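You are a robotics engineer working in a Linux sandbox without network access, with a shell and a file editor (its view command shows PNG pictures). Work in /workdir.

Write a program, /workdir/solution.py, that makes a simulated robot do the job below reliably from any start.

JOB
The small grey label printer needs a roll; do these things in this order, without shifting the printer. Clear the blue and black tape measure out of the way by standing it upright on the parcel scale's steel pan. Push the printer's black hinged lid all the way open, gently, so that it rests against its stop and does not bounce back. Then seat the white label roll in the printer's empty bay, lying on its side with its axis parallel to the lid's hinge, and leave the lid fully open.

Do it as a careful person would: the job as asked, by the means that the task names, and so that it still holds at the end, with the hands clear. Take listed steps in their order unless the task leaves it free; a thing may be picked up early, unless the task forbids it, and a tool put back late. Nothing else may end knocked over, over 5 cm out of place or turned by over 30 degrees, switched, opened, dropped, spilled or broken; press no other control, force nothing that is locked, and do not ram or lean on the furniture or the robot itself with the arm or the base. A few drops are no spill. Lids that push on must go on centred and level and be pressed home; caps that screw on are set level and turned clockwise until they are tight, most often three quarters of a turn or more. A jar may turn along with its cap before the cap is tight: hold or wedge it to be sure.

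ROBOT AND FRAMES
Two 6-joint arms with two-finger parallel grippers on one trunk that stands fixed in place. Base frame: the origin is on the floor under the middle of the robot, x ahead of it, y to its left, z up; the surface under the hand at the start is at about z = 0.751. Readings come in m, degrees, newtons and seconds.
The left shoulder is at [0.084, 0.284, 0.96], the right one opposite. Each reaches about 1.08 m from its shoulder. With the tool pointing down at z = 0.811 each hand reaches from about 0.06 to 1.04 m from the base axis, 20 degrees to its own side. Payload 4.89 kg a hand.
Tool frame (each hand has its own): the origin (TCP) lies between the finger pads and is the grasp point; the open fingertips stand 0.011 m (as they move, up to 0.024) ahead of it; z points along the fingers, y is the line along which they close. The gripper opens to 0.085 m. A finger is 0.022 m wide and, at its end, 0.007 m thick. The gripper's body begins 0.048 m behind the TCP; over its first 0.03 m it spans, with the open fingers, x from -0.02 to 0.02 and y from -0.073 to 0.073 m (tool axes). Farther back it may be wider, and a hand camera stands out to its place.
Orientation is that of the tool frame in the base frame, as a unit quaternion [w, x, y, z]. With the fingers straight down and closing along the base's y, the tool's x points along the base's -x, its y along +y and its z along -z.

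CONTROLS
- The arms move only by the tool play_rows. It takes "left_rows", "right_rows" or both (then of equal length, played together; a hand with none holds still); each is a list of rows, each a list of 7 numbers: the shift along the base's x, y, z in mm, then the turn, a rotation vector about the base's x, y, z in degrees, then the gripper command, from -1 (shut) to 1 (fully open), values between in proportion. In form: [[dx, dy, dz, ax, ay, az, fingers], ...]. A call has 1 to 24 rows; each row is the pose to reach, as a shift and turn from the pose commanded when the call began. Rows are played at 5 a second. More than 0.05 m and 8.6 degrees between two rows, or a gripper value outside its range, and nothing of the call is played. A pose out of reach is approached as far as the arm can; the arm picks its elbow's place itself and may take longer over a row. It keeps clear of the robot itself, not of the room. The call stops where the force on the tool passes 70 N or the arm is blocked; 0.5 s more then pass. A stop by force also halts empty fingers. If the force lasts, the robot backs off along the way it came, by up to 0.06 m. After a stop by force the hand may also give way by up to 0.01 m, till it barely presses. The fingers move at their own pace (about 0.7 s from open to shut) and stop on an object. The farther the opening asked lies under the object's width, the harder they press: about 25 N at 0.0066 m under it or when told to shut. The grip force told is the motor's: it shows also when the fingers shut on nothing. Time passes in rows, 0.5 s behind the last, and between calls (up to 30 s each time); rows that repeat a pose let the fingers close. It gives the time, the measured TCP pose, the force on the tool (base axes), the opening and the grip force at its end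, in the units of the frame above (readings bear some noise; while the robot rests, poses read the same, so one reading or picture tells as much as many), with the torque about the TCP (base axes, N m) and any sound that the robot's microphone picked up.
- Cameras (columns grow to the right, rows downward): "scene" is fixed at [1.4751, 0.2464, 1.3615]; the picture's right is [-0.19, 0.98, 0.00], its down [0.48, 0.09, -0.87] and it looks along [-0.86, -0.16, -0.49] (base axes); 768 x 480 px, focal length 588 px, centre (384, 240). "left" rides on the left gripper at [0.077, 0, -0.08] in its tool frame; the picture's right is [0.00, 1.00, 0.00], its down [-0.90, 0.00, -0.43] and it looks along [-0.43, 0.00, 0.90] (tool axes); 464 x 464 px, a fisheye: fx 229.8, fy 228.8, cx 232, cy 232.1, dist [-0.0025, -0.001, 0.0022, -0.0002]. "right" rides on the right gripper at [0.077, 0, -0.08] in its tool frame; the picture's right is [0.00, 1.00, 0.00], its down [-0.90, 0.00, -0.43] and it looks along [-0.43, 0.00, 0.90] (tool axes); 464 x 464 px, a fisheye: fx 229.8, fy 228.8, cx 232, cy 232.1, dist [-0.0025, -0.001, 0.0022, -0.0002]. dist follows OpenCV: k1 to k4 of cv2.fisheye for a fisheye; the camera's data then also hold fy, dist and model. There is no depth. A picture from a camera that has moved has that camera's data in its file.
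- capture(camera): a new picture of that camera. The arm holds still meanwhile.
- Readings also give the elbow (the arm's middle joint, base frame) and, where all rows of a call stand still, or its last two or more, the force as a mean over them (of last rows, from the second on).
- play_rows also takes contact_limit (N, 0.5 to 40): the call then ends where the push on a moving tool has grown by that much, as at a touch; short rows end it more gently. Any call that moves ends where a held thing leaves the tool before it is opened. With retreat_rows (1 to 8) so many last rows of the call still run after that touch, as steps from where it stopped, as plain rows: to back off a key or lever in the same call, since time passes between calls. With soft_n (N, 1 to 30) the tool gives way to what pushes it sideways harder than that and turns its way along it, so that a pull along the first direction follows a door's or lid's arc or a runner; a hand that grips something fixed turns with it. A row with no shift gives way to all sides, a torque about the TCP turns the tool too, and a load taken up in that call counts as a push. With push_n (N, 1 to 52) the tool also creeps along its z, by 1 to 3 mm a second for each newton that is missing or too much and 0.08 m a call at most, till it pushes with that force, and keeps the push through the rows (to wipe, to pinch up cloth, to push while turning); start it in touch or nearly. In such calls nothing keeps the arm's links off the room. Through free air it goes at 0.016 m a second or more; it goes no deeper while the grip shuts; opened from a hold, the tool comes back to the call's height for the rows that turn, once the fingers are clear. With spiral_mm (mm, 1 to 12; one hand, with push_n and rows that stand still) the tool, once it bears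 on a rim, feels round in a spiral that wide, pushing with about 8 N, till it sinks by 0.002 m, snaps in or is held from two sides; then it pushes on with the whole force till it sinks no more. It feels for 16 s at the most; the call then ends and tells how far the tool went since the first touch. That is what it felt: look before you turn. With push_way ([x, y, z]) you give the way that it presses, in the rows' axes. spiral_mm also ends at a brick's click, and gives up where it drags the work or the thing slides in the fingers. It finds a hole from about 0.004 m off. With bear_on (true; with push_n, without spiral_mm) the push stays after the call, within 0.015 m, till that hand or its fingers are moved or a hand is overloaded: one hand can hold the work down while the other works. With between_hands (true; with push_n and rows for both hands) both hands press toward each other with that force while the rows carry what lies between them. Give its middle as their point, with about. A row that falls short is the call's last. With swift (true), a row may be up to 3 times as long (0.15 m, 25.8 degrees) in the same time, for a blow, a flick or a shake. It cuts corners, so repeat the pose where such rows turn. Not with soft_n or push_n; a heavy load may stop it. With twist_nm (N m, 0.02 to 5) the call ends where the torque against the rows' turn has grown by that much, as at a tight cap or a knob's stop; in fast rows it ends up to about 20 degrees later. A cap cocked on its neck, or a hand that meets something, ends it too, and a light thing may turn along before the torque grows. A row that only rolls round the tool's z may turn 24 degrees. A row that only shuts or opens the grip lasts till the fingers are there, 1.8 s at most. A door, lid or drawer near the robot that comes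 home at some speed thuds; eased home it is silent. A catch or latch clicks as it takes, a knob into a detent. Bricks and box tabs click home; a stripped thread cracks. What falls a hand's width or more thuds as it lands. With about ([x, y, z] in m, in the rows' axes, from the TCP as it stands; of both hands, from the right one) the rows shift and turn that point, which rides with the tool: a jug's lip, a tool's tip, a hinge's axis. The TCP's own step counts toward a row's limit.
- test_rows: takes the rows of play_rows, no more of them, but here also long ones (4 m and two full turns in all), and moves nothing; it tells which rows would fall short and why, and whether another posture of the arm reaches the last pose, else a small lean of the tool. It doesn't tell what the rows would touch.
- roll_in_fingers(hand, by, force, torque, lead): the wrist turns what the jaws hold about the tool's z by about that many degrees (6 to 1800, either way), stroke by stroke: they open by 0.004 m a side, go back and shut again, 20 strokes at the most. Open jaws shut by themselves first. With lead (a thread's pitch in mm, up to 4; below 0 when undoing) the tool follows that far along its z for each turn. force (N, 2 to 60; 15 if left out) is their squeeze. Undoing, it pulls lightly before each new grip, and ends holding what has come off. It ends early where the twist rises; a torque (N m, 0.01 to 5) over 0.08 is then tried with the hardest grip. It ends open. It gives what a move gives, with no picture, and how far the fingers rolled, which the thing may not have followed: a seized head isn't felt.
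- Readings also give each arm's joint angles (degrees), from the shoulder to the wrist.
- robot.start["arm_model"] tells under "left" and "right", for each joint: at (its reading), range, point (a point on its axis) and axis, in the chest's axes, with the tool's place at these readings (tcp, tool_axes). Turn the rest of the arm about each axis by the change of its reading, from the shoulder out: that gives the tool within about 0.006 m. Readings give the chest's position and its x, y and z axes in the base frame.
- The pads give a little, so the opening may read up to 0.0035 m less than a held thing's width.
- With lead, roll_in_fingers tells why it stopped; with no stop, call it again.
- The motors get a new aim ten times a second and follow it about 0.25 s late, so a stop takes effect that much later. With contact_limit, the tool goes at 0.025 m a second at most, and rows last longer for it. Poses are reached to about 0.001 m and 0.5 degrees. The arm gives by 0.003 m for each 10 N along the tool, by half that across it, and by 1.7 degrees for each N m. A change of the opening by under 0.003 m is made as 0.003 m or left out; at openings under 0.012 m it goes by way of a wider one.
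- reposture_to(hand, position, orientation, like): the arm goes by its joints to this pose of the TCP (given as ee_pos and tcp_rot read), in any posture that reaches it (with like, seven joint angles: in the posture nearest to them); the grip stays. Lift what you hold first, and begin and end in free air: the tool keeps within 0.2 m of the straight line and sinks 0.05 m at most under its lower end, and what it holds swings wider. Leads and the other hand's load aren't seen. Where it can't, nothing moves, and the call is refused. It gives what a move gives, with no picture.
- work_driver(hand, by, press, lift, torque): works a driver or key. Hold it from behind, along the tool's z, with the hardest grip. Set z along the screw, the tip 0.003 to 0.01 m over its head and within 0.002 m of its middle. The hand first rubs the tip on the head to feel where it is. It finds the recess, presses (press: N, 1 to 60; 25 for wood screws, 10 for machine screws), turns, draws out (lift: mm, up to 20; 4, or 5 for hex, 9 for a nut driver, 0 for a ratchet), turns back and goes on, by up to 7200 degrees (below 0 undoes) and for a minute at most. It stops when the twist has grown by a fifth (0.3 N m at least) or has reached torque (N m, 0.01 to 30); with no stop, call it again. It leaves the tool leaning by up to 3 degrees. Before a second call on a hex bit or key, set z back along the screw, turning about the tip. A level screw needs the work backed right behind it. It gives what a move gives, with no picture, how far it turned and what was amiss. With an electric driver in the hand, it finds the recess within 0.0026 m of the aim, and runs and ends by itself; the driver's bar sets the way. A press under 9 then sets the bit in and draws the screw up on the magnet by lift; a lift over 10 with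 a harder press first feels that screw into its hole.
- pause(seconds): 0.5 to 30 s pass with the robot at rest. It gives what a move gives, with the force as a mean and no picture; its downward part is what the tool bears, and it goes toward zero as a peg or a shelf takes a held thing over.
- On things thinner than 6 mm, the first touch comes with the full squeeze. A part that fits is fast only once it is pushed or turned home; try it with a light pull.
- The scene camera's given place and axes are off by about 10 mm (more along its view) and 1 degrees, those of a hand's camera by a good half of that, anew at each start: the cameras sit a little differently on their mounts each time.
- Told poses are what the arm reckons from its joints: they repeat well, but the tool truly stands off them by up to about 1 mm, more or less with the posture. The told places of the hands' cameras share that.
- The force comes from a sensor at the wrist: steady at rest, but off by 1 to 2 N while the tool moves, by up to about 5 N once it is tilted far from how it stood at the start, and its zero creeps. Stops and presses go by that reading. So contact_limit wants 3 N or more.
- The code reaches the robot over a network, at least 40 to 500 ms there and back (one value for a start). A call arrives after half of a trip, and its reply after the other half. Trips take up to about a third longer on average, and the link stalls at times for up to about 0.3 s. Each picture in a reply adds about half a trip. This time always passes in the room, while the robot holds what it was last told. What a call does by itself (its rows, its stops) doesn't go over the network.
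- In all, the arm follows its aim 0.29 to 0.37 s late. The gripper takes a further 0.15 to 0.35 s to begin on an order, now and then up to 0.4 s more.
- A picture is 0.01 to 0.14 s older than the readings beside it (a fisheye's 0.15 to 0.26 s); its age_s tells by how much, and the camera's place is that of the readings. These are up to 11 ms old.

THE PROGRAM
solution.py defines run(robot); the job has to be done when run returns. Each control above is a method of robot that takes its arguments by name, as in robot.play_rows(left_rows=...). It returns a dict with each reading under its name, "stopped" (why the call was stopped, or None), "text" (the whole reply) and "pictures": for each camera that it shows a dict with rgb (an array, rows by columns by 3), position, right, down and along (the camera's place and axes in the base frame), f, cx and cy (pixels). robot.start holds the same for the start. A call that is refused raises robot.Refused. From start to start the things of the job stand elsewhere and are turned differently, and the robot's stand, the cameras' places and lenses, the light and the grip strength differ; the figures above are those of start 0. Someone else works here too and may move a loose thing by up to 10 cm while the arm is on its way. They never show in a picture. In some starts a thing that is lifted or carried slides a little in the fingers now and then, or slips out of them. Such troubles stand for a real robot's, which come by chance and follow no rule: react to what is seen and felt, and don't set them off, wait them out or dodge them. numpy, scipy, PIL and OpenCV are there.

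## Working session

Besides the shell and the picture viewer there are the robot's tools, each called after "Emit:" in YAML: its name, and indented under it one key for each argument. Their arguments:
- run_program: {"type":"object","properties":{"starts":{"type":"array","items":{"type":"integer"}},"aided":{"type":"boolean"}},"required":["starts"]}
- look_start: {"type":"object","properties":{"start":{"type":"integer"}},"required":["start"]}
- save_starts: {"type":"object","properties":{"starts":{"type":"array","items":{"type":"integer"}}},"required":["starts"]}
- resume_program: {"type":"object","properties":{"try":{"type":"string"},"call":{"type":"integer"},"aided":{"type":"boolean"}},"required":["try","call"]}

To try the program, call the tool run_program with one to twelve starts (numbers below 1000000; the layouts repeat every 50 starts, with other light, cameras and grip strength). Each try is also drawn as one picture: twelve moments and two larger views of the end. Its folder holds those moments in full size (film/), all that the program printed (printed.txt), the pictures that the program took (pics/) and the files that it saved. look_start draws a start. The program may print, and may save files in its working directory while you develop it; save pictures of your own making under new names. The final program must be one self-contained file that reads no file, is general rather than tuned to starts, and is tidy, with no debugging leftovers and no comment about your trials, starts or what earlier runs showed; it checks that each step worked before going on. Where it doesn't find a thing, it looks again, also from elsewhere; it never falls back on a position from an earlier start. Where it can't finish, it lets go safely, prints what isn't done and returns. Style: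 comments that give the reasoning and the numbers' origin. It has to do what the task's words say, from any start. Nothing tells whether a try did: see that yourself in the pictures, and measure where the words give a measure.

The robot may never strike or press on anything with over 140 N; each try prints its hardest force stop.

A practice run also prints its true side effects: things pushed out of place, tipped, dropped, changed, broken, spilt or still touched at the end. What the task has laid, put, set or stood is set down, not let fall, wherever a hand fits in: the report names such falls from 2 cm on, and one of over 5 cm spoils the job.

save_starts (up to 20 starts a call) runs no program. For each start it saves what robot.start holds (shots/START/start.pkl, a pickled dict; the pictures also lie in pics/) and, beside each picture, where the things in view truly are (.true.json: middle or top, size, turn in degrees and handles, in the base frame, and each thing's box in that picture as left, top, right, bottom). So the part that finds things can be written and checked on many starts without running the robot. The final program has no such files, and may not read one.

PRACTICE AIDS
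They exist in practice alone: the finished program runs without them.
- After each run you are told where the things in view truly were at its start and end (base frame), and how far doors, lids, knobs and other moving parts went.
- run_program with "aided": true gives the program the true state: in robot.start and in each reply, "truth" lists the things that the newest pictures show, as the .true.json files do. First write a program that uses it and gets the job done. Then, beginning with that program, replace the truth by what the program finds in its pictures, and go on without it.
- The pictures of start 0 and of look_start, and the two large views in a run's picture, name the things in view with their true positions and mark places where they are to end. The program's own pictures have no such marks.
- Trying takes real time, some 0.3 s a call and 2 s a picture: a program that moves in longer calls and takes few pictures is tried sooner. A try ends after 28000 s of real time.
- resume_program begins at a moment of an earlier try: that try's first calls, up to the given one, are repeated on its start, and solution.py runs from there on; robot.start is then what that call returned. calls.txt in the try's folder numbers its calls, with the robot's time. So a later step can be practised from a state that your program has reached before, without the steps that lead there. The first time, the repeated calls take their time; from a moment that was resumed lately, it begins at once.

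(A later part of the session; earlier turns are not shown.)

Emit:
run_program:
  starts: [0,2,3,13,27,31]
  aided: true

```text
start 0: the program ran to its end; ended at 327 s after 116 calls; force stops 0; side effects: none; picture: runs/023_start0/film.png
truly, at the start (base frame, m): tape measure middle [0.889, 0.233, 0.908], turned -88.0 degrees; scale platter top [0.848, -0.099, 0.812], turned -88.0 degrees; printer lid middle [0.888, 0.233, 0.869], turned to -0.0 degrees (shut 0.0, open 100.0); label roll middle [0.359, 0.141, 0.791], turned 122.0 degrees; bench lamp switch middle [0.506, 0.455, 1.144], turned to 8.0 degrees (shut -8.0, open 8.0); daylight lamp box middle [0.565, -0.32, 0.864], turned -88.0 degrees; short carton flap middle [0.818, -0.366, 1.048], turned to 120.0 degrees (shut 0.0, open 120.0); tare button middle [0.686, -0.167, 0.799], slid to -0.0 (shut 0.0, open 0.003); scale switch middle [0.689, -0.233, 0.799], turned to 8.0 degrees (shut -8.0, open 8.0); cleaning rag middle [0.385, 0.334, 0.752], its own corners [[0.244, 0.375, 0.751], [0.245, 0.372, 0.753], [0.501, 0.417, 0.753], [0.501, 0.419, 0.752]], 52% lying open; daylight lamp box middle [0.569, -0.455, 0.864], turned -83.0 degrees
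truly, at the end (base frame, m): tape measure middle [0.849, -0.098, 0.845], turned -168.0 degrees; printer lid middle [0.961, 0.235, 0.93], turned to 99.8 degrees (shut 0.0, open 100.0); label roll middle [0.884, 0.227, 0.81], turned 92.0 degrees; printer switch middle [0.776, 0.183, 0.878], turned to -8.0 degrees (shut -8.0, open 8.0); print button middle [0.773, 0.273, 0.878], slid to -0.0 (shut 0.0, open 0.003); label printer middle [0.806, 0.229, 0.814], turned -88.0 degrees; long carton flap middle [0.681, -0.636, 1.053], turned to 120.0 degrees (shut 0.0, open 120.0); label printer cord middle [0.841, 0.38, 0.761]; parcel scale middle [0.818, -0.1, 0.783], turned -88.0 degrees; label printer plug middle [0.82, 0.468, 0.824], turned 2.0 degrees; daylight lamp box middle [0.569, -0.455, 0.864], turned -83.0 degrees; long carton flap middle [1.086, -0.16, 0.998], turned to -0.2 degrees (shut 0.0, open 120.0); daylight lamp box middle [0.577, -0.59, 0.864], turned -92.0 degrees; tare button middle [0.686, -0.167, 0.799], slid to -0.0 (shut 0.0, open 0.003); daylight lamp box middle [0.565, -0.32, 0.864], turned -88.0 degrees
truly, parts that move: printer lid turns from 0 (shut) to 100 (open) degrees: -0 at the start, -0 to 100 on the way, 99.8 at the end; bench lamp switch turns from -8 (shut) to 8 (open) degrees: 8 at the start, 8 to 8 on the way, 8 at the end; short carton flap turns from 0 (shut) to 120 (open) degrees: 120 at the start, 120 to 120 on the way, 120 at the end; tare button slides from 0 (shut) to 3 (open) mm: -0 at the start, -0 to -0 on the way, -0 at the end; scale switch turns from -8 (shut) to 8 (open) degrees: 8 at the start, 8 to 8 on the way, 8 at the end; long carton flap turns from 0 (shut) to 120 (open) degrees: 120 at the start, 120 to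 120 on the way, 120 at the end; printer switch turns from -8 (shut) to 8 (open) degrees: -8 at the start, -8 to -8 on the way, -8 at the end; print button slides from 0 (shut) to 3 (open) mm: -0 at the start, -0 to -0 on the way, -0 at the end

start 2: the program ran to its end; ended at 261 s after 104 calls; force stops 0; side effects: none; picture: runs/023_start2/film.png
truly, at the start (base frame, m): tape measure middle [0.857, 0.166, 0.915], turned -92.0 degrees; scale platter top [0.791, -0.162, 0.818], turned -92.0 degrees; printer lid middle [0.856, 0.166, 0.876], turned to -0.0 degrees (shut 0.0, open 100.0); label roll middle [0.502, -0.071, 0.797], turned -41.0 degrees; bench lamp switch middle [0.491, 0.417, 1.15], turned to 8.0 degrees (shut -8.0, open 8.0); tare button middle [0.625, -0.218, 0.806], slid to -0.0 (shut 0.0, open 0.003); print button middle [0.744, 0.215, 0.884], slid to -0.0 (shut 0.0, open 0.003); daylight lamp box middle [0.493, -0.361, 0.87], turned -92.0 degrees; short carton flap middle [0.742, -0.426, 1.054], turned to 120.0 degrees (shut 0.0, open 120.0); printer switch middle [0.741, 0.125, 0.885], turned to -8.0 degrees (shut -8.0, open 8.0); scale switch middle [0.623, -0.283, 0.806], turned to 8.0 degrees (shut -8.0, open 8.0); cleaning rag middle [0.362, 0.305, 0.758], its own corners [[0.224, 0.356, 0.758], [0.226, 0.353, 0.76], [0.484, 0.379, 0.76], [0.484, 0.381, 0.758]], 52% lying open; parcel scale middle [0.761, -0.161, 0.789], turned -92.0 degrees; label printer middle [0.774, 0.169, 0.821], turned -92.0 degrees; daylight lamp box middle [0.486, -0.496, 0.87], turned -87.0 degrees; label printer plug middle [0.806, 0.406, 0.83], turned -2.0 degrees
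truly, at the end (base frame, m): tape measure middle [0.786, -0.154, 0.852], turned -169.0 degrees; printer lid middle [0.93, 0.164, 0.936], turned to 100.0 degrees (shut 0.0, open 100.0); label roll middle [0.852, 0.171, 0.816], turned 88.0 degrees; printer switch middle [0.742, 0.125, 0.885], turned to -8.0 degrees (shut -8.0, open 8.0); print button middle [0.745, 0.215, 0.884], slid to -0.0 (shut 0.0, open 0.003); label printer middle [0.774, 0.169, 0.821], turned -92.0 degrees; long carton flap middle [0.584, -0.685, 1.059], turned to 120.0 degrees (shut 0.0, open 120.0); label printer plug middle [0.806, 0.406, 0.83], turned -2.0 degrees; label printer cord middle [0.82, 0.316, 0.768]; daylight lamp box middle [0.486, -0.496, 0.87], turned -87.0 degrees; short carton flap middle [0.742, -0.426, 1.054], turned to 120.0 degrees (shut 0.0, open 120.0); daylight lamp box middle [0.484, -0.631, 0.87], turned -96.0 degrees; daylight lamp box middle [0.493, -0.361, 0.87], turned -92.0 degrees; parcel scale middle [0.761, -0.161, 0.789], turned -92.0 degrees; daylight lamp box middle [0.682, -0.497, 0.881], turned -2.0 degrees; daylight lamp box middle [0.679, -0.573, 0.881], turned -2.0 degrees
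truly, parts that move: printer lid turns from 0 (shut) to 100 (open) degrees: -0 at the start, -0 to 100 on the way, 100 at the end; bench lamp switch turns from -8 (shut) to 8 (open) degrees: 8 at the start, 8 to 8 on the way, 8 at the end; tare button slides from 0 (shut) to 3 (open) mm: -0 at the start, -0 to -0 on the way, -0 at the end; print button slides from 0 (shut) to 3 (open) mm: -0 at the start, -0 to -0 on the way, -0 at the end; short carton flap turns from 0 (shut) to 120 (open) degrees: 120 at the start, 120 to 120 on the way, 120 at the end; printer switch turns from -8 (shut) to 8 (open) degrees: -8 at the start, -8 to -8 on the way, -8 at the end; scale switch turns from -8 (shut) to 8 (open) degrees: 8 at the start, 8 to 8 on the way, 8 at the end; long carton flap turns from 0 (shut) to 120 (open) degrees: 120 at the start, 120 to 120 on the way, 120 at the end

start 3: the program ran to its end; ended at 330 s after 123 calls; force stops 0; side effects: none; picture: runs/023_start3/film.png
truly, at the start (base frame, m): tape measure middle [0.878, 0.178, 0.909], turned -92.0 degrees; scale platter top [0.812, -0.15, 0.813], turned -92.0 degrees; printer lid middle [0.876, 0.178, 0.87], turned to -0.0 degrees (shut 0.0, open 100.0); label roll middle [0.377, 0.11, 0.792], turned -10.0 degrees; bench lamp switch middle [0.511, 0.428, 1.145], turned to 8.0 degrees (shut -8.0, open 8.0); daylight lamp box middle [0.514, -0.35, 0.865], turned -92.0 degrees; print button middle [0.765, 0.227, 0.879], slid to -0.0 (shut 0.0, open 0.003); printer switch middle [0.762, 0.137, 0.879], turned to -8.0 degrees (shut -8.0, open 8.0); tare button middle [0.646, -0.206, 0.8], slid to -0.0 (shut 0.0, open 0.003)
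truly, at the end (base frame, m): tape measure middle [0.81, -0.146, 0.846], turned -171.0 degrees; scale platter top [0.812, -0.15, 0.813], turned -92.0 degrees; printer lid middle [0.95, 0.177, 0.931], turned to 100.0 degrees (shut 0.0, open 100.0); label roll middle [0.873, 0.18, 0.811], turned 88.0 degrees; printer switch middle [0.763, 0.137, 0.879], turned to -8.0 degrees (shut -8.0, open 8.0); print button middle [0.765, 0.227, 0.879], slid to -0.0 (shut 0.0, open 0.003); label printer middle [0.795, 0.181, 0.815], turned -92.0 degrees; long carton flap middle [0.606, -0.673, 1.054], turned to 120.0 degrees (shut 0.0, open 120.0); label printer cord middle [0.84, 0.329, 0.763]; label printer plug middle [0.826, 0.418, 0.825], turned -2.0 degrees; daylight lamp box middle [0.508, -0.485, 0.865], turned -87.0 degrees; short carton flap middle [0.763, -0.414, 1.049], turned to 120.0 degrees (shut 0.0, open 120.0); daylight lamp box middle [0.506, -0.62, 0.865], turned -96.0 degrees; parcel scale middle [0.782, -0.149, 0.784], turned -92.0 degrees; daylight lamp box middle [0.514, -0.35, 0.865], turned -92.0 degrees
truly, parts that move: printer lid turns from 0 (shut) to 100 (open) degrees: -0 at the start, -0 to 100 on the way, 100 at the end; bench lamp switch turns from -8 (shut) to 8 (open) degrees: 8 at the start, 8 to 8 on the way, 8 at the end; print button slides from 0 (shut) to 3 (open) mm: -0 at the start, -0 to -0 on the way, -0 at the end; printer switch turns from -8 (shut) to 8 (open) degrees: -8 at the start, -8 to -8 on the way, -8 at the end; tare button slides from 0 (shut) to 3 (open) mm: -0 at the start, -0 to -0 on the way, -0 at the end; long carton flap turns from 0 (shut) to 120 (open) degrees: 120 at the start, 120 to 120 on the way, 120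 at the end; short carton flap turns from 0 (shut) to 120 (open) degrees: 120 at the start, 120 to 120 on the way, 120 at the end; scale switch turns from -8 (shut) to 8 (open) degrees: 8 at the start, 8 to 8 on the way, 8 at the end

start 13: the program ran to its end; ended at 275 s after 104 calls; force stops 0; side effects: none; picture: runs/023_start13/film.png
truly, at the start (base frame, m): tape measure middle [0.687, -0.065, 0.903], turned 52.0 degrees; scale platter top [0.933, 0.161, 0.807], turned 52.0 degrees; printer lid middle [0.688, -0.066, 0.864], turned to -0.0 degrees (shut 0.0, open 100.0); label roll middle [0.96, -0.207, 0.786], turned 58.0 degrees; long carton flap middle [0.697, 0.435, 0.993], turned to -0.2 degrees (shut 0.0, open 120.0); long carton flap middle [0.791, 0.361, 0.993], turned to -0.2 degrees (shut 0.0, open 120.0); label printer plug middle [0.588, -0.289, 0.819], turned 142.0 degrees; print button middle [0.749, -0.171, 0.873], slid to -0.0 (shut 0.0, open 0.003); bench lamp switch middle [0.836, -0.483, 1.139], turned to 8.0 degrees (shut -8.0, open 8.0); label printer cord middle [0.629, -0.209, 0.757]; printer switch middle [0.805, -0.1, 0.873], turned to -8.0 degrees (shut -8.0, open 8.0)
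truly, at the end (base frame, m): tape measure middle [0.901, 0.131, 0.84], turned 30.0 degrees; scale platter top [0.933, 0.161, 0.807], turned 52.0 degrees; printer lid middle [0.63, -0.021, 0.925], turned to 100.0 degrees (shut 0.0, open 100.0); label roll middle [0.691, -0.068, 0.805], turned 52.0 degrees; printer switch middle [0.804, -0.1, 0.873], turned to -8.0 degrees (shut -8.0, open 8.0); print button middle [0.749, -0.171, 0.873], slid to -0.0 (shut 0.0, open 0.003); label printer middle [0.752, -0.116, 0.809], turned 52.0 degrees; label printer cord middle [0.629, -0.208, 0.757]; label printer plug middle [0.588, -0.289, 0.819], turned 142.0 degrees; long carton flap middle [0.697, 0.435, 0.993], turned to -0.2 degrees (shut 0.0, open 120.0); parcel scale middle [0.957, 0.143, 0.778], turned 52.0 degrees; long carton flap middle [0.791, 0.361, 0.993], turned to -0.2 degrees (shut 0.0, open 120.0)
truly, parts that move: printer lid turns from 0 (shut) to 100 (open) degrees: -0 at the start, -0 to 100 on the way, 100 at the end; long carton flap turns from 0 (shut) to 120 (open) degrees: -0.2 at the start, -0.2 to -0.2 on the way, -0.2 at the end; long carton flap turns from 0 (shut) to 120 (open) degrees: -0.2 at the start, -0.2 to -0.2 on the way, -0.2 at the end; print button slides from 0 (shut) to 3 (open) mm: -0 at the start, -0 to -0 on the way, -0 at the end; bench lamp switch turns from -8 (shut) to 8 (open) degrees: 8 at the start, 8 to 8 on the way, 8 at the end; printer switch turns from -8 (shut) to 8 (open) degrees: -8 at the start, -8 to -8 on the way, -8 at the end; long carton flap turns from 0 (shut) to 120 (open) degrees: -0.2 at the start, -0.2 to -0.2 on the way, -0.2 at the end; tare button slides from 0 (shut) to 3 (open) mm: -0 at the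 start, -0 to -0 on the way, -0 at the end

start 27: the program ran to its end; ended at 253 s after 101 calls; force stops 0; side effects: none; picture: runs/023_start27/film.png
truly, at the start (base frame, m): tape measure middle [0.851, 0.139, 0.917], turned -91.0 degrees; scale platter top [0.702, -0.11, 0.82], turned 2.0 degrees; printer lid middle [0.849, 0.139, 0.878], turned to -0.0 degrees (shut 0.0, open 100.0); label roll middle [0.476, 0.118, 0.799], turned -127.0 degrees; bench lamp switch middle [0.482, 0.385, 1.153], turned to 8.0 degrees (shut -8.0, open 8.0); short carton flap middle [0.743, -0.454, 1.057], turned to 120.0 degrees (shut 0.0, open 120.0); daylight lamp box middle [0.493, -0.393, 0.872], turned -91.0 degrees; parcel scale middle [0.703, -0.14, 0.791], turned 2.0 degrees; print button middle [0.737, 0.187, 0.887], slid to -0.0 (shut 0.0, open 0.003); printer switch middle [0.735, 0.097, 0.887], turned to -8.0 degrees (shut -8.0, open 8.0); tare button middle [0.77, -0.272, 0.808], slid to -0.0 (shut 0.0, open 0.003)
truly, at the end (base frame, m): tape measure middle [0.703, -0.109, 0.854], turned -118.0 degrees; scale platter top [0.702, -0.11, 0.82], turned 2.0 degrees; printer lid middle [0.923, 0.139, 0.938], turned to 100.0 degrees (shut 0.0, open 100.0); label roll middle [0.846, 0.142, 0.819], turned -91.0 degrees; printer switch middle [0.736, 0.097, 0.887], turned to -8.0 degrees (shut -8.0, open 8.0); print button middle [0.738, 0.187, 0.887], slid to -0.0 (shut 0.0, open 0.003); label printer middle [0.768, 0.141, 0.823], turned -91.0 degrees; long carton flap middle [0.588, -0.715, 1.062], turned to 120.0 degrees (shut 0.0, open 120.0); parcel scale middle [0.703, -0.14, 0.791], turned 2.0 degrees; label printer cord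 middle [0.812, 0.289, 0.77]; label printer plug middle [0.797, 0.378, 0.832], turned -1.0 degrees; short carton flap middle [0.743, -0.454, 1.057], turned to 120.0 degrees (shut 0.0, open 120.0); daylight lamp box middle [0.488, -0.528, 0.872], turned -86.0 degrees; daylight lamp box middle [0.493, -0.393, 0.872], turned -91.0 degrees; daylight lamp box middle [0.488, -0.663, 0.872], turned -95.0 degrees; long carton flap middle [1.023, -0.265, 1.007], turned to -0.2 degrees (shut 0.0, open 120.0)
truly, parts that move: printer lid turns from 0 (shut) to 100 (open) degrees: -0 at the start, -0 to 100 on the way, 100 at the end; bench lamp switch turns from -8 (shut) to 8 (open) degrees: 8 at the start, 8 to 8 on the way, 8 at the end; short carton flap turns from 0 (shut) to 120 (open) degrees: 120 at the start, 120 to 120 on the way, 120 at the end; print button slides from 0 (shut) to 3 (open) mm: -0 at the start, -0 to -0 on the way, -0 at the end; printer switch turns from -8 (shut) to 8 (open) degrees: -8 at the start, -8 to -8 on the way, -8 at the end; tare button slides from 0 (shut) to 3 (open) mm: -0 at the start, -0 to -0 on the way, -0 at the end; long carton flap turns from 0 (shut) to 120 (open) degrees: 120 at the start, 120 to 120 on the way, 120 at the end; scale switch turns from -8 (shut) to 8 (open) degrees: 8 at the start, 8 to 8 on the way, 8 at the end

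start 31: the program ran to its end; ended at 288 s after 107 calls; force stops 0; side effects: none; picture: runs/023_start31/film.png
truly, at the start (base frame, m): tape measure middle [0.876, 0.244, 0.907], turned -84.0 degrees; scale platter top [0.855, -0.09, 0.81], turned -84.0 degrees; printer lid middle [0.874, 0.243, 0.868], turned to -0.0 degrees (shut 0.0, open 100.0); label roll middle [0.475, -0.131, 0.789], turned 167.0 degrees; bench lamp switch middle [0.479, 0.441, 1.143], turned to 8.0 degrees (shut -8.0, open 8.0); daylight lamp box middle [0.588, -0.329, 0.862], turned -84.0 degrees; tare button middle [0.699, -0.169, 0.798], slid to -0.0 (shut 0.0, open 0.003); scale switch middle [0.705, -0.234, 0.798], turned to 8.0 degrees (shut -8.0, open 8.0); short carton flap middle [0.843, -0.359, 1.046], turned to 120.0 degrees (shut 0.0, open 120.0); print button middle [0.757, 0.277, 0.876], slid to -0.0 (shut 0.0, open 0.003); cleaning rag middle [0.366, 0.312, 0.751], its own corners [[0.222, 0.344, 0.75], [0.224, 0.341, 0.752], [0.476, 0.403, 0.752], [0.476, 0.404, 0.75]], 52% lying open; printer switch middle [0.766, 0.187, 0.877], turned to -8.0 degrees (shut -8.0, open 8.0); daylight lamp box middle [0.6, -0.464, 0.862], turned -79.0 degrees; parcel scale middle [0.826, -0.093, 0.781], turned -84.0 degrees
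truly, at the end (base frame, m): tape measure middle [0.847, -0.074, 0.844], turned -141.0 degrees; scale platter top [0.855, -0.09, 0.81], turned -84.0 degrees; printer lid middle [0.947, 0.251, 0.928], turned to 100.0 degrees (shut 0.0, open 100.0); label roll middle [0.87, 0.245, 0.808], turned -84.0 degrees; printer switch middle [0.766, 0.187, 0.877], turned to -8.0 degrees (shut -8.0, open 8.0); print button middle [0.757, 0.277, 0.876], slid to -0.0 (shut 0.0, open 0.003); label printer middle [0.792, 0.235, 0.813], turned -84.0 degrees; label printer cord middle [0.818, 0.387, 0.76]; label printer plug middle [0.792, 0.474, 0.822], turned 6.0 degrees; long carton flap middle [0.723, -0.637, 1.051], turned to 120.0 degrees (shut 0.0, open 120.0); parcel scale middle [0.826, -0.093, 0.781], turned -84.0 degrees; daylight lamp box middle [0.6, -0.464, 0.862], turned -79.0 degrees; long carton flap middle [1.097, -0.135, 0.997], turned to -0.2 degrees (shut 0.0, open 120.0); daylight lamp box middle [0.617, -0.598, 0.862], turned -88.0 degrees; bench lamp switch middle [0.479, 0.441, 1.143], turned to 8.0 degrees (shut -8.0, open 8.0); daylight lamp box middle [0.588, -0.329, 0.862], turned -84.0 degrees
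truly, parts that move: printer lid turns from 0 (shut) to 100 (open) degrees: -0 at the start, -0 to 100 on the way, 100 at the end; bench lamp switch turns from -8 (shut) to 8 (open) degrees: 8 at the start, 8 to 8 on the way, 8 at the end; tare button slides from 0 (shut) to 3 (open) mm: -0 at the start, -0 to -0 on the way, -0 at the end; scale switch turns from -8 (shut) to 8 (open) degrees: 8 at the start, 8 to 8 on the way, 8 at the end; short carton flap turns from 0 (shut) to 120 (open) degrees: 120 at the start, 120 to 120 on the way, 120 at the end; print button slides from 0 (shut) to 3 (open) mm: -0 at the start, -0 to -0 on the way, -0 at the end; printer switch turns from -8 (shut) to 8 (open) degrees: -8 at the start, -8 to -8 on the way, -8 at the end; long carton flap turns from 0 (shut) to 120 (open) degrees: 120 at the start, 120 to 120 on the way, 120 at the end
```

```bash
cd /workdir; for s in 0 2 3; do echo == $s; cut -c1-170 runs/023_start$s/notes.txt; done
```

```text
== 0
#0 0s first
#3 8s survey err at rib [ 6.3 -0.2 -9.9] 0.14 lid -0.0 60
#6 16s survey err at rib [ 1.   3.4 -9.7] 0.38 lid -0.0 120
#8 21s survey err at rib [0.6 0.2 0.5] 0.14 lid -0.0 174
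#11 35s survey err at rib [0.5 0.3 0.3] 0.15 lid -0.0 223
#14 44s survey err at rib [0.6 0.3 0.4] 0.17 lid -0.0 283
#16 48s pan scal at [-0.115 -0.329 -0.057] up [0. 0. 1.] merit [] err [-0.5  0.7  0.4] 0.3 tilt None 1.0
#18 51s glimpse tape at [-0.061 -0.001  0.039] up [0. 0. 1.] merit [1.48] err [ 1.3 -0.2  0.4] 0.6 tilt 1
#23 64s found tape at [-0.061 -0.     0.039] up [0. 0. 1.] merit [1.45 1.63 1.93] err [0.4 0.2 0.4] 2.0 tilt 1
#25 79s near tape at [-0.061  0.     0.039] up [0. 0. 1.] merit [1.8] err [-0.2  0.1  0.4] 1.9 tilt 1
#28 87s grip lid -0.0 [0. 0. 0.] [0. 0. 0.] F [ 0.6 -0.3  0. ] gap 0.0319 15.0
#33 100s down lid -0.0 [0. 0. 0.] [0. 0. 0.] F [-0.1  0.3 -0.7] gap 0.0319 0.0059
#37 107s glimpse tape at [-0.115 -0.33  -0.023] up [0. 0. 1.] merit [2.14] err [-0.1  1.2  0.9] 0.4 tilt 1
#42 124s found tape at [-0.115 -0.329 -0.023] up [0. 0. 1.] merit [2.06 2.15 2.05] err [ 0.1 -0.1  0.9] 0.0 tilt 1
#44 138s check err at rib [0.8 0.  0.4] 0.3 lid -0.0 59 5.0
#48 150s touch lid -0.0 [0. 0. 0.] [0. 0. 0.] F [0.7 0.1 2.1] gap 0.0703 -0.0012 12.0
#51 156s rocked lid 2.6 [1. 0. 0.] [0. 0. 0.] F [1.9 5.4 0.4] gap 0.0607
#52 159s let go lid 2.6 [1. 0. 0.] [0. 0. 0.] F [0.5 1.6 1.6] gap 0.0739 1.2
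#58 175s entry lid 2.6 [1. 0. 0.] [0. 0. 0.] F [1.8 0.4 0.4] gap 0.0852 0.0027 [1 0] [45 48 75 50]
#61 188s arc None lid 95.4 [1. 0. 0.] [0. 0. 0.] F [-0.2  3.4  2.2] gap 0.0852
#72 206s stop lid 100.0 [1. 0. 0.] [0. 0. 0.] F [-2.1  4.   2.3] gap 0.0852 100.0
#76 212s check err at rib [ 0.2  0.3 -0.8] 0.07 lid 100.0 58 102.0
#78 217s glimpse roll at [-0.595 -0.071 -0.078] up [0. 0. 1.] merit [1.8] err [-0.9  0.6 -0.8] 0.5 tilt 0
#82 227s found roll at [-0.594 -0.07  -0.078] up [0. 0. 1.] merit [1.78 1.92 1.89] err [-0.7 -0.1 -0.8] -0.1 tilt 0
#84 233s near roll at [-0.594 -0.07  -0.078] up [0. 0. 1.] merit [1.94] err [-0.3 -0.2 -0.8] 0.4 tilt 0
#87 242s grip lid 100.0 [1. 0. 0.] [0. 0. 0.] F [ 0.7 -0.  -0.1] gap 0.0799 12.0
   #89 ['stopped in row 6 (left hand): the held thing left the tool']
#89 246s TROUBLE the load has slipped out of the fingers lid 100.0 [1. 0. 0.] [0. 0. 0.] F [ 0.6 -3.   7.1] gap 0.0468
#93 255s glimpse roll at [-0.484 -0.049 -0.078] up [0. 0. 1.] merit [1.66] err [-0.4 -0.5 -0.8] 1.0 tilt 8
#99 275s found roll at [-0.484 -0.049 -0.078] up [0. 0. 1.] merit [1.66 1.63 1.69] err [-0.5 -0.4 -0.8] 1.1 tilt 8
#101 284s near roll at [-0.484 -0.049 -0.078] up [0. 0. 1.] merit [1.91] err [ 0.  -0.4 -0.8] 0.9 tilt 8
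#104 292s grip lid 100.0 [1. 0. 0.] [0. 0. 0.] F [ 0.8 -0.1 -0.1] gap 0.0792 12.0
#109 309s TROUBLE the load has slipped out of the fingers lid 99.8 [ 1. -1.  0.] [0. 0. 0.] F [0.5 1.  0.8] gap 0.0
#113 318s check err at rib [ 0.5  0.7 -0.8] 0.45 lid 99.8 56 101.5
#116 326s check err at rib [ 0.5  0.7 -0.8] 0.45 lid 99.8 59 100.5
#116 326s bay roll at [-0.067 -0.006 -0.055] up [-0.  0.  1.] merit [1.72 0.53] err [-0.7  0.2  3. ] -0.1 tilt 41 [-0.0065  0.0006  0.0038]
#116 326s end lid 99.8 [ 1. -1.  0.] [0. 0. 0.] F [1.2 2.  0.7] gap 0.0847
== 2
#0 0s first err at rib [ 7.7  2.8 -6. ] -0.38 lid -0.0
#3 7s survey err at rib [11.9 -0.2 -8. ] -0.12 lid -0.0 60
#6 15s survey err at rib [  0.3   3.5 -10.4] 0.19 lid -0.0 120
#8 19s survey err at rib [ 0.1 -0.4  0.7] -0.15 lid -0.0 175
#10 25s survey err at rib [ 0.2  0.2 -0.1] 0.11 lid -0.0 234
#13 36s survey err at rib [0.2 0.1 0.1] 0.11 lid -0.0 294
#15 40s pan NONE 0
#18 48s pan scal at [-0.123 -0.323 -0.057] up [0. 0. 1.] merit [] err [-7.  -6.7  0.1] 3.0 tilt None 0.8889
#20 52s glimpse tape at [-0.061 -0.001  0.039] up [0. 0. 1.] merit [1.78] err [ 0.5  0.3 -0.9] 4.1 tilt 1
#25 68s found tape at [-0.061 -0.001  0.039] up [0. 0. 1.] merit [1.73 1.69 1.98] err [ 1.3 -0.4 -0.9] 1.6 tilt 1
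#27 81s near tape at [-0.061 -0.002  0.039] up [0. 0. 1.] merit [2.02] err [ 1.5  0.2 -0.9] 0.9 tilt 1
#30 88s grip lid -0.0 [0. 0. 0.] [0. 0. 0.] F [0.2 0.1 0. ] gap 0.032 15.0
#35 100s down lid -0.0 [0. 0. 0.] [0. 0. 0.] F [ 0.4 -0.9 -1.5] gap 0.032 0.0023
#39 106s glimpse tape at [-0.123 -0.323 -0.023] up [0. 0. 1.] merit [2.05] err [ 1.8  0.4 -0.4] -1.2 tilt 1
#44 119s found tape at [-0.123 -0.323 -0.023] up [0. 0. 1.] merit [2.03 1.98 2.38] err [ 1.4 -0.  -0.4] -0.2 tilt 1
#46 133s check err at rib [0.2 0.1 0.1] 0.04 lid -0.0 60 2.5
#50 145s touch lid -0.0 [0. 0. 0.] [0. 0. 0.] F [-0.2 -1.1  1.3] gap 0.0704 0.0002 18.0761
#53 150s rocked lid 3.4 [0. 0. 0.] [1. 0. 0.] F [ 1.9 -1.9 -0.7] gap 0.0604
#54 152s let go lid 2.6 [0. 0. 0.] [1. 0. 0.] F [-0.1 -1.5  0.7] gap 0.074 1.4
#60 165s entry lid 3.2 [0. 0. 0.] [1. 0. 0.] F [ 0.8 -2.7 -0.9] gap 0.0853 0.0022 [1 0] [45 48 75 50]
#63 177s arc None lid 94.6 [0. 0. 0.] [1. 0. 0.] F [ 0.5 -2.   0.5] gap 0.0853
#75 192s stop lid 100.0 [0. 0. 0.] [1. 0. 0.] F [-2.3 -3.6  0.3] gap 0.0853 100.5
#79 199s check err at rib [-0.4  0.   0.2] 0.05 lid 100.0 59 100.5
#81 203s glimpse roll at [-0.405 -0.249 -0.078] up [0. 0. 1.] merit [1.68] err [2.4 1.5 0.2] 0.0 tilt 0
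#86 218s found roll at [-0.407 -0.249 -0.078] up [0. 0. 1.] merit [1.58 1.82 1.49] err [0.7 0.4 0.2] 0.1 tilt 0
#88 224s near roll at [-0.408 -0.249 -0.078] up [0. 0. 1.] merit [1.82] err [-0.1  0.4  0.2] 0.0 tilt 0
#91 231s grip lid 100.0 [0. 0. 0.] [1. 0. 0.] F [-1.6  0.   2.8] gap 0.08 12.0
#96 245s seat lid 100.0 [0. 0. 0.] [1. 0. 0.] F [ 0.2 -0.8 -3.6] gap 0.08 -0.0004
#101 252s check err at rib [-0.4  0.   0.2] 0.05 lid 100.0 60 100.0
#104 261s check err at rib [-0.4  0.   0.2] 0.05 lid 100.0 59 92.5
#104 261s bay roll at [-0.065  0.005 -0.057] up [0. 1. 1.] merit [1.44 1.02] err [-0.1 -0.6  1.8] 1.7 tilt 23 [ 0.0046 -0.0006  0.0015]
#104 261s end lid 100.0 [0. 0. 0.] [1. 0. 0.] F [ 0.5 -1.6  0.6] gap 0.0844
== 3
#0 0s first err at rib [-9.5 -0.6 -1. ] 1.1 lid -0.0
#3 8s survey err at rib [-1.1  1.2 -9.5] 0.58 lid -0.0 58
#6 17s survey err at rib [-0.1  3.6 -8.1] 0.54 lid -0.0 119
#8 23s survey err at rib [-0.5 -0.2  0.6] -0.21 lid -0.0 178
#10 32s survey err at rib [-0.5  0.   0.1] -0.08 lid -0.0 224
#12 38s survey err at rib [-0.5  0.1  0. ] -0.01 lid -0.0 283
#14 42s pan NONE 0
#17 51s pan scal at [-0.118 -0.326 -0.057] up [0. 0. 1.] merit [] err [-3.9 -3.   0. ] 1.4 tilt None 1.0
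#19 55s glimpse tape at [-0.061 -0.     0.039] up [0. 0. 1.] merit [1.61] err [ 0.1 -1.1  0. ] 4.3 tilt 1
#24 70s found tape at [-0.061 -0.001  0.039] up [0. 0. 1.] merit [1.55 1.97 2.16] err [ 0.8 -0.7  0. ] 0.3 tilt 1
#26 85s near tape at [-0.06  -0.001  0.039] up [0. 0. 1.] merit [2.07] err [ 1.  -0.5  0. ] 0.4 tilt 1
#29 93s grip lid -0.0 [0. 0. 0.] [0. 0. 0.] F [ 0.  -1.   0.5] gap 0.032 15.0
#34 106s down lid -0.0 [0. 0. 0.] [0. 0. 0.] F [-0.2 -0.  -1.8] gap 0.032 0.0
#38 113s glimpse tape at [-0.118 -0.327 -0.023] up [0. 0. 1.] merit [2.06] err [1.2 0.1 0.5] -0.3 tilt 1
#43 127s found tape at [-0.118 -0.326 -0.023] up [0. 0. 1.] merit [2.04 1.98 2.41] err [ 0.9 -0.2  0.5] -0.3 tilt 1
#45 141s check err at rib [-0.4  0.   0. ] 0.08 lid -0.0 60 2.0
#49 155s touch lid -0.0 [0. 0. 0.] [0. 0. 0.] F [ 0.  -0.5  0.2] gap 0.07 -0.0009 12.0
#52 161s rocked lid 2.7 [0. 1. 0.] [0. 0. 0.] F [ 0.5  3.  -2.7] gap 0.0608
#53 164s let go lid 2.6 [1. 1. 0.] [0. 0. 0.] F [-0.3 -0.   0. ] gap 0.074 2.7
#58 176s entry lid 2.6 [1. 1. 0.] [0. 0. 0.] F [ 0.7 -3.1  0. ] gap 0.0851 0.003 [1 0] [45 48 75 50]
#61 189s arc None lid 93.7 [1. 1. 0.] [0. 0. 0.] F [ 0.3 -0.8  0.6] gap 0.0848
#74 208s stop lid 100.0 [1. 1. 0.] [0. 0. 0.] F [-2.1 -0.5  0.4] gap 0.0851 101.0
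#78 215s check err at rib [ 0.4 -0.1 -0.9] 0.0 lid 100.0 60 102.0
#80 220s glimpse roll at [-0.56  -0.082 -0.078] up [0. 0. 1.] merit [1.94] err [ 0.1  0.1 -0.9] 0.0 tilt 0
#85 233s found roll at [-0.56  -0.082 -0.078] up [0. 0. 1.] merit [1.94 1.81 1.77] err [ 0.2  0.3 -0.9] 0.2 tilt 0
#87 241s near roll at [-0.56  -0.082 -0.078] up [0. 0. 1.] merit [1.94] err [ 0.2  0.1 -0.9] 0.2 tilt 0
#90 249s grip lid 100.0 [1. 1. 0.] [0. 0. 0.] F [-1.1 -0.3  0.4] gap 0.0799 12.0
   #92 ['stopped in row 11 (left hand): the held thing left the tool']
#92 254s TROUBLE the load has slipped out of the fingers lid 100.0 [1. 1. 0.] [0. 0. 0.] F [ 0.1 -0.7 -0.5] gap 0.0196
#96 262s check err at rib [ 0.4 -0.1 -0.9] 0.0 lid 100.0 60 101.5
#99 271s check err at rib [ 0.4 -0.1 -0.9] 0.0 lid 100.0 58 102.5
#99 271s bay roll at [-0.041  0.01  -0.074] up [-0. -0.  1.] merit [0.09 0.32] err [ 316.1 -142.     2.6] 55.5 tilt 29 [ 0.0099 -0.0251 -0.0145]
#101 274s glimpse roll at [-0.385 -0.034 -0.078] up [0. 0. 1.] merit [1.24] err [-0.   0.9 -1.9] -0.2 tilt 29
#106 286s found roll at [-0.385 -0.034 -0.075] up [ 0. -0.  1.] merit [1.4  1.58 1.8 ] err [-0.1  0.3  1.6] -0.9 tilt 29
#108 294s near roll at [-0.385 -0.035 -0.074] up [ 0. -0.  1.] merit [1.68] err [-0.9  0.1  1.7] -0.7 tilt 29
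#111 301s grip lid 100.0 [1. 1. 0.] [0. 0. 0.] F [ 0.2 -0.4  0.2] gap 0.0796 14.0454
#115 313s seat lid 100.0 [1. 1. 0.] [0. 0. 0.] F [-0.6 -0.5 -3. ] gap 0.0796 0.0003
#120 321s check err at rib [ 0.4 -0.1 -0.9] 0.0 lid 100.0 57 103.0
#123 329s check err at rib [ 0.4 -0.1 -0.9] 0.0 lid 100.0 58 93.0
#123 329s bay roll at [-0.068  0.    -0.055] up [-0.  1.  1.] merit [1.4  1.09] err [-0.9  1.1  3.4] -0.3 tilt 37 [0.0003 0.0016 0.0043]
#123 329s end lid 100.0 [1. 1. 0.] [0. 0. 0.] F [ 0.2 -0.4 -0.1] gap 0.0841
```

```bash
cd /workdir && for s in 13 27 31; do echo == $s; grep -v "survey\|glimpse" runs/023_start$s/notes.txt | cut -c1-150; done
```

```text
== 13
#0 0s first err at rib [-4.7  0.8  5. ] -0.67 lid -0.0
#16 43s pan scal at [-0.11  -0.331 -0.057] up [0. 0. 1.] merit [] err [ 1.   4.8 -1. ] -1.9 tilt None 1.0
#23 59s found tape at [-0.061 -0.001  0.039] up [0. 0. 1.] merit [1.32 2.02 1.82] err [ 0.6 -0.6 -1. ] 0.8 tilt 1
#26 79s near tape at [-0.061 -0.001  0.039] up [0. 0. 1.] merit [1.54] err [ 0.5 -0.6 -1. ] -0.5 tilt 1
#29 86s grip lid -0.0 [0. 0. 0.] [0. 0. 0.] F [ 0.2 -0.6 -1.2] gap 0.0321 25.0
#34 99s down lid -0.0 [0. 0. 0.] [0. 0. 0.] F [ 0.1 -0.9 -2.7] gap 0.0321 -0.0005
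#43 123s found tape at [-0.109 -0.287 -0.023] up [0. 0. 1.] merit [1.21 2.14 1.96] err [ 1.2 -1.2 -0.5] 0.1 tilt 1
#45 137s check err at rib [-0.5  0.3 -1. ] -0.11 lid -0.0 60 5.0
#49 148s touch lid -0.0 [0. 0. 0.] [0. 0. 0.] F [0.2 0.2 1.2] gap 0.0705 -0.0002 12.0
#52 153s rocked lid 2.6 [0. 0. 0.] [0. 0. 0.] F [3.3 1.7 0.2] gap 0.0609
#53 155s let go lid 2.6 [0. 0. 0.] [0. 0. 0.] F [ 0.7  0.6 -0.3] gap 0.0741 -0.5
#59 169s entry lid 2.8 [0. 0. 0.] [0. 0. 0.] F [ 1.4 -0.  -2.2] gap 0.0852 0.0021 [ -1 180] [45 48 75 50]
#62 182s arc None lid 94.8 [0. 0. 0.] [0. 0. 0.] F [ 0.9  0.2 -0.3] gap 0.0852
#73 198s stop lid 100.0 [0. 0. 0.] [0. 0. 0.] F [-1.   0.8 -1. ] gap 0.0852 100.0
#77 205s check err at rib [-0.7  0.1 -1.1] -0.11 lid 100.0 57 100.0
#87 233s found roll at [-0.363 -0.055 -0.078] up [0. 0. 1.] merit [1.58 1.33 1.3 ] err [-1.9 -0.5 -1.1] -0.0 tilt 0
#89 240s near roll at [-0.363 -0.055 -0.078] up [0. 0. 1.] merit [1.58] err [-1.6 -0.5 -1.1] 0.8 tilt 0
#92 248s grip lid 100.0 [0. 0. 0.] [0. 0. 0.] F [-0.1 -0.1  0. ] gap 0.0801 10.0
#96 259s seat lid 100.0 [0. 0. 0.] [0. 0. 0.] F [ 0.5  0.2 -3.8] gap 0.0801 -0.0001
#101 267s check err at rib [-0.7  0.1 -1.1] -0.11 lid 100.0 57 95.0
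#104 275s check err at rib [ 0.6 -0.6 -1.1] -0.52 lid 100.0 45 100.0
#104 275s bay roll at [-0.067  0.    -0.058] up [0. 0. 1.] merit [1.78 1.46] err [ 0.1 -0.3  0.3] -0.6 tilt 20 [0.0004 0.0008 0.0014]
#104 275s end lid 100.0 [0. 0. 0.] [0. 0. 0.] F [-0.2 -0.2  0.7] gap 0.0843
== 27
#0 0s first err at rib [ 1.3 -7.4 -8. ] -1.62 lid -0.0
#16 49s pan scal at [-0.204 -0.252 -0.057] up [0. 0. 1.] merit [] err [ 0.3  0.5 -0.3] 0.3 tilt None 0.7778
#23 66s found tape at [-0.06  -0.001  0.039] up [0. 0. 1.] merit [1.48 2.18 1.74] err [ 0.1  0.2 -1.3] 1.1 tilt 1
#25 80s near tape at [-0.061 -0.001  0.039] up [0. 0. 1.] merit [1.64] err [ 0.3 -0.1 -1.3] 1.5 tilt 1
#28 88s grip lid -0.0 [0. 0. 0.] [0. 0. 0.] F [-0.8 -0.5  2.2] gap 0.032 25.1679
#33 99s down lid -0.0 [0. 0. 0.] [0. 0. 0.] F [-1.   0.2 -0.9] gap 0.032 0.0008
#42 117s found tape at [-0.205 -0.253 -0.023] up [0. 0. 1.] merit [2.06 1.91 2.28] err [ 1.4 -0.5 -0.8] 0.8 tilt 1
#44 130s check err at rib [ 0.5  0.1 -0.3] 0.22 lid -0.0 60 6.5
#48 141s touch lid -0.0 [0. 0. 0.] [0. 0. 0.] F [0.5 0.8 2.3] gap 0.0704 0.0012 24.2265
#51 147s rocked lid 3.2 [1. 1. 0.] [1. 0. 0.] F [ 4.6 -2.1 -0.6] gap 0.0604
#52 150s let go lid 2.6 [1. 1. 0.] [1. 0. 0.] F [1.  1.  1.9] gap 0.0748 2.5
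#59 166s entry lid 2.7 [1. 1. 0.] [1. 0. 0.] F [-0.6 -0.4  2.2] gap 0.0852 0.0017 [1 0] [45 48 75 50]
#62 178s arc None lid 94.9 [1. 1. 0.] [1. 0. 0.] F [0.7 1.1 3.1] gap 0.0852
#74 194s stop lid 100.0 [1. 1. 0.] [1. 0. 0.] F [-2.3  1.8  2.4] gap 0.0852 100.5
#78 200s check err at rib [-0.5 -0.2  1. ] -0.05 lid 100.0 57 100.5
#84 213s found roll at [-0.436 -0.029 -0.078] up [0. 0. 1.] merit [1.94 2.16 1.91] err [ 0.3 -0.6  1. ] 0.4 tilt 0
#86 220s near roll at [-0.436 -0.028 -0.078] up [0. 0. 1.] merit [2.29] err [-0.  -0.7  1. ] 0.0 tilt 0
#89 227s grip lid 100.0 [1. 1. 0.] [1. 0. 0.] F [-0.2  0.1  0.5] gap 0.08 18.0
#93 238s seat lid 100.0 [1. 1. 0.] [1. 0. 0.] F [-0.4 -0.5 -2.1] gap 0.08 0.0003
#98 245s check err at rib [0.6 0.5 1. ] 0.31 lid 100.0 59 101.0
#101 252s check err at rib [0.6 0.5 1. ] 0.31 lid 100.0 60 100.0
#101 252s bay roll at [-0.068  0.001 -0.058] up [-0.  0.  1.] merit [1.74 0.62] err [ 0.2 -0.9  1.2] -0.2 tilt 19 [0.001  0.0016 0.0012]
#101 252s end lid 100.0 [1. 1. 0.] [1. 0. 0.] F [-0.8  0.4  1.8] gap 0.0848
== 31
#0 0s first err at rib [1.9 9.7 2. ] 0.05 lid -0.0
#17 51s pan NONE 0
#19 57s pan scal at [-0.125 -0.314 -0.057] up [0. 0. 1.] merit [] err [-15.5  -9.    0. ] 4.0 tilt None 0.6667
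#27 82s found tape at [-0.061 -0.001  0.039] up [0. 0. 1.] merit [1.93 1.77 1.4 ] err [ 1.1 -1.1 -1. ] 1.6 tilt 1
#29 95s near tape at [-0.061 -0.001  0.039] up [0. 0. 1.] merit [1.7] err [ 1.  -1.4 -1. ] 1.6 tilt 1
#32 103s grip lid -0.0 [0. 0. 0.] [0. 0. 0.] F [0.2 0.5 0.4] gap 0.032 25.1679
#37 114s down lid -0.0 [0. 0. 0.] [0. 0. 0.] F [ 1.   0.9 -1.8] gap 0.032 0.0054
#47 142s found tape at [-0.124 -0.314 -0.023] up [0. 0. 1.] merit [2.1  2.01 1.94] err [ 1.7 -0.3 -0.5] 0.5 tilt 1
#49 156s check err at rib [-0.2  0.1  0. ] 0.28 lid -0.0 60 0.0
#53 167s touch lid -0.0 [0. 0. 0.] [0. 0. 0.] F [1.2 0.7 0.6] gap 0.0701 0.0005 21.1955
#56 173s rocked lid 3.4 [0. 0. 0.] [0. 0. 0.] F [ 5.4 -2.7 -2.8] gap 0.0605
#57 175s let go lid 2.6 [0. 0. 0.] [0. 0. 0.] F [ 1.9 -0.  -0.7] gap 0.0739 2.1
#63 188s entry lid 2.8 [0. 0. 0.] [0. 0. 0.] F [ 1.3 -0.5 -1.1] gap 0.0851 0.0016 [1 0] [45 48 75 50]
#66 200s arc None lid 95.3 [0. 0. 0.] [0. 0. 0.] F [ 2.2  0.2 -0.7] gap 0.0851
#78 217s stop lid 100.0 [0. 0. 0.] [0. 0. 0.] F [-0.6  1.7 -0.9] gap 0.0851 100.5
#82 223s check err at rib [-0.2  0.1  0.6] 0.28 lid 100.0 59 101.5
#89 241s found roll at [-0.499 -0.33  -0.078] up [0. 0. 1.] merit [1.99 2.12 1.98] err [ 0.3 -0.4  0.6] 0.4 tilt 0
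#92 252s near roll at [-0.499 -0.33  -0.078] up [0. 0. 1.] merit [1.92] err [ 0.8 -0.2  0.6] 1.2 tilt 0
#95 259s grip lid 100.0 [0. 0. 0.] [0. 0. 0.] F [ 1.6 -0.1  0.4] gap 0.08 18.0
#99 272s seat lid 100.0 [0. 0. 0.] [0. 0. 0.] F [ 0.8 -0.1 -2.4] gap 0.08 0.0007
#104 279s check err at rib [-0.2  0.1  0.6] 0.28 lid 100.0 60 100.0
#107 288s check err at rib [-0.2  0.1  0.6] 0.28 lid 100.0 58 101.0
#107 288s bay roll at [-0.066  0.003 -0.059] up [0. 0. 1.] merit [1.29 1.73] err [-1.6 -0.7  0.6] 1.0 tilt 26 [0.0031 0.0003 0.    ]
#107 288s end lid 100.0 [0. 0. 0.] [0. 0. 0.] F [ 1.   0.2 -0.4] gap 0.0838
```

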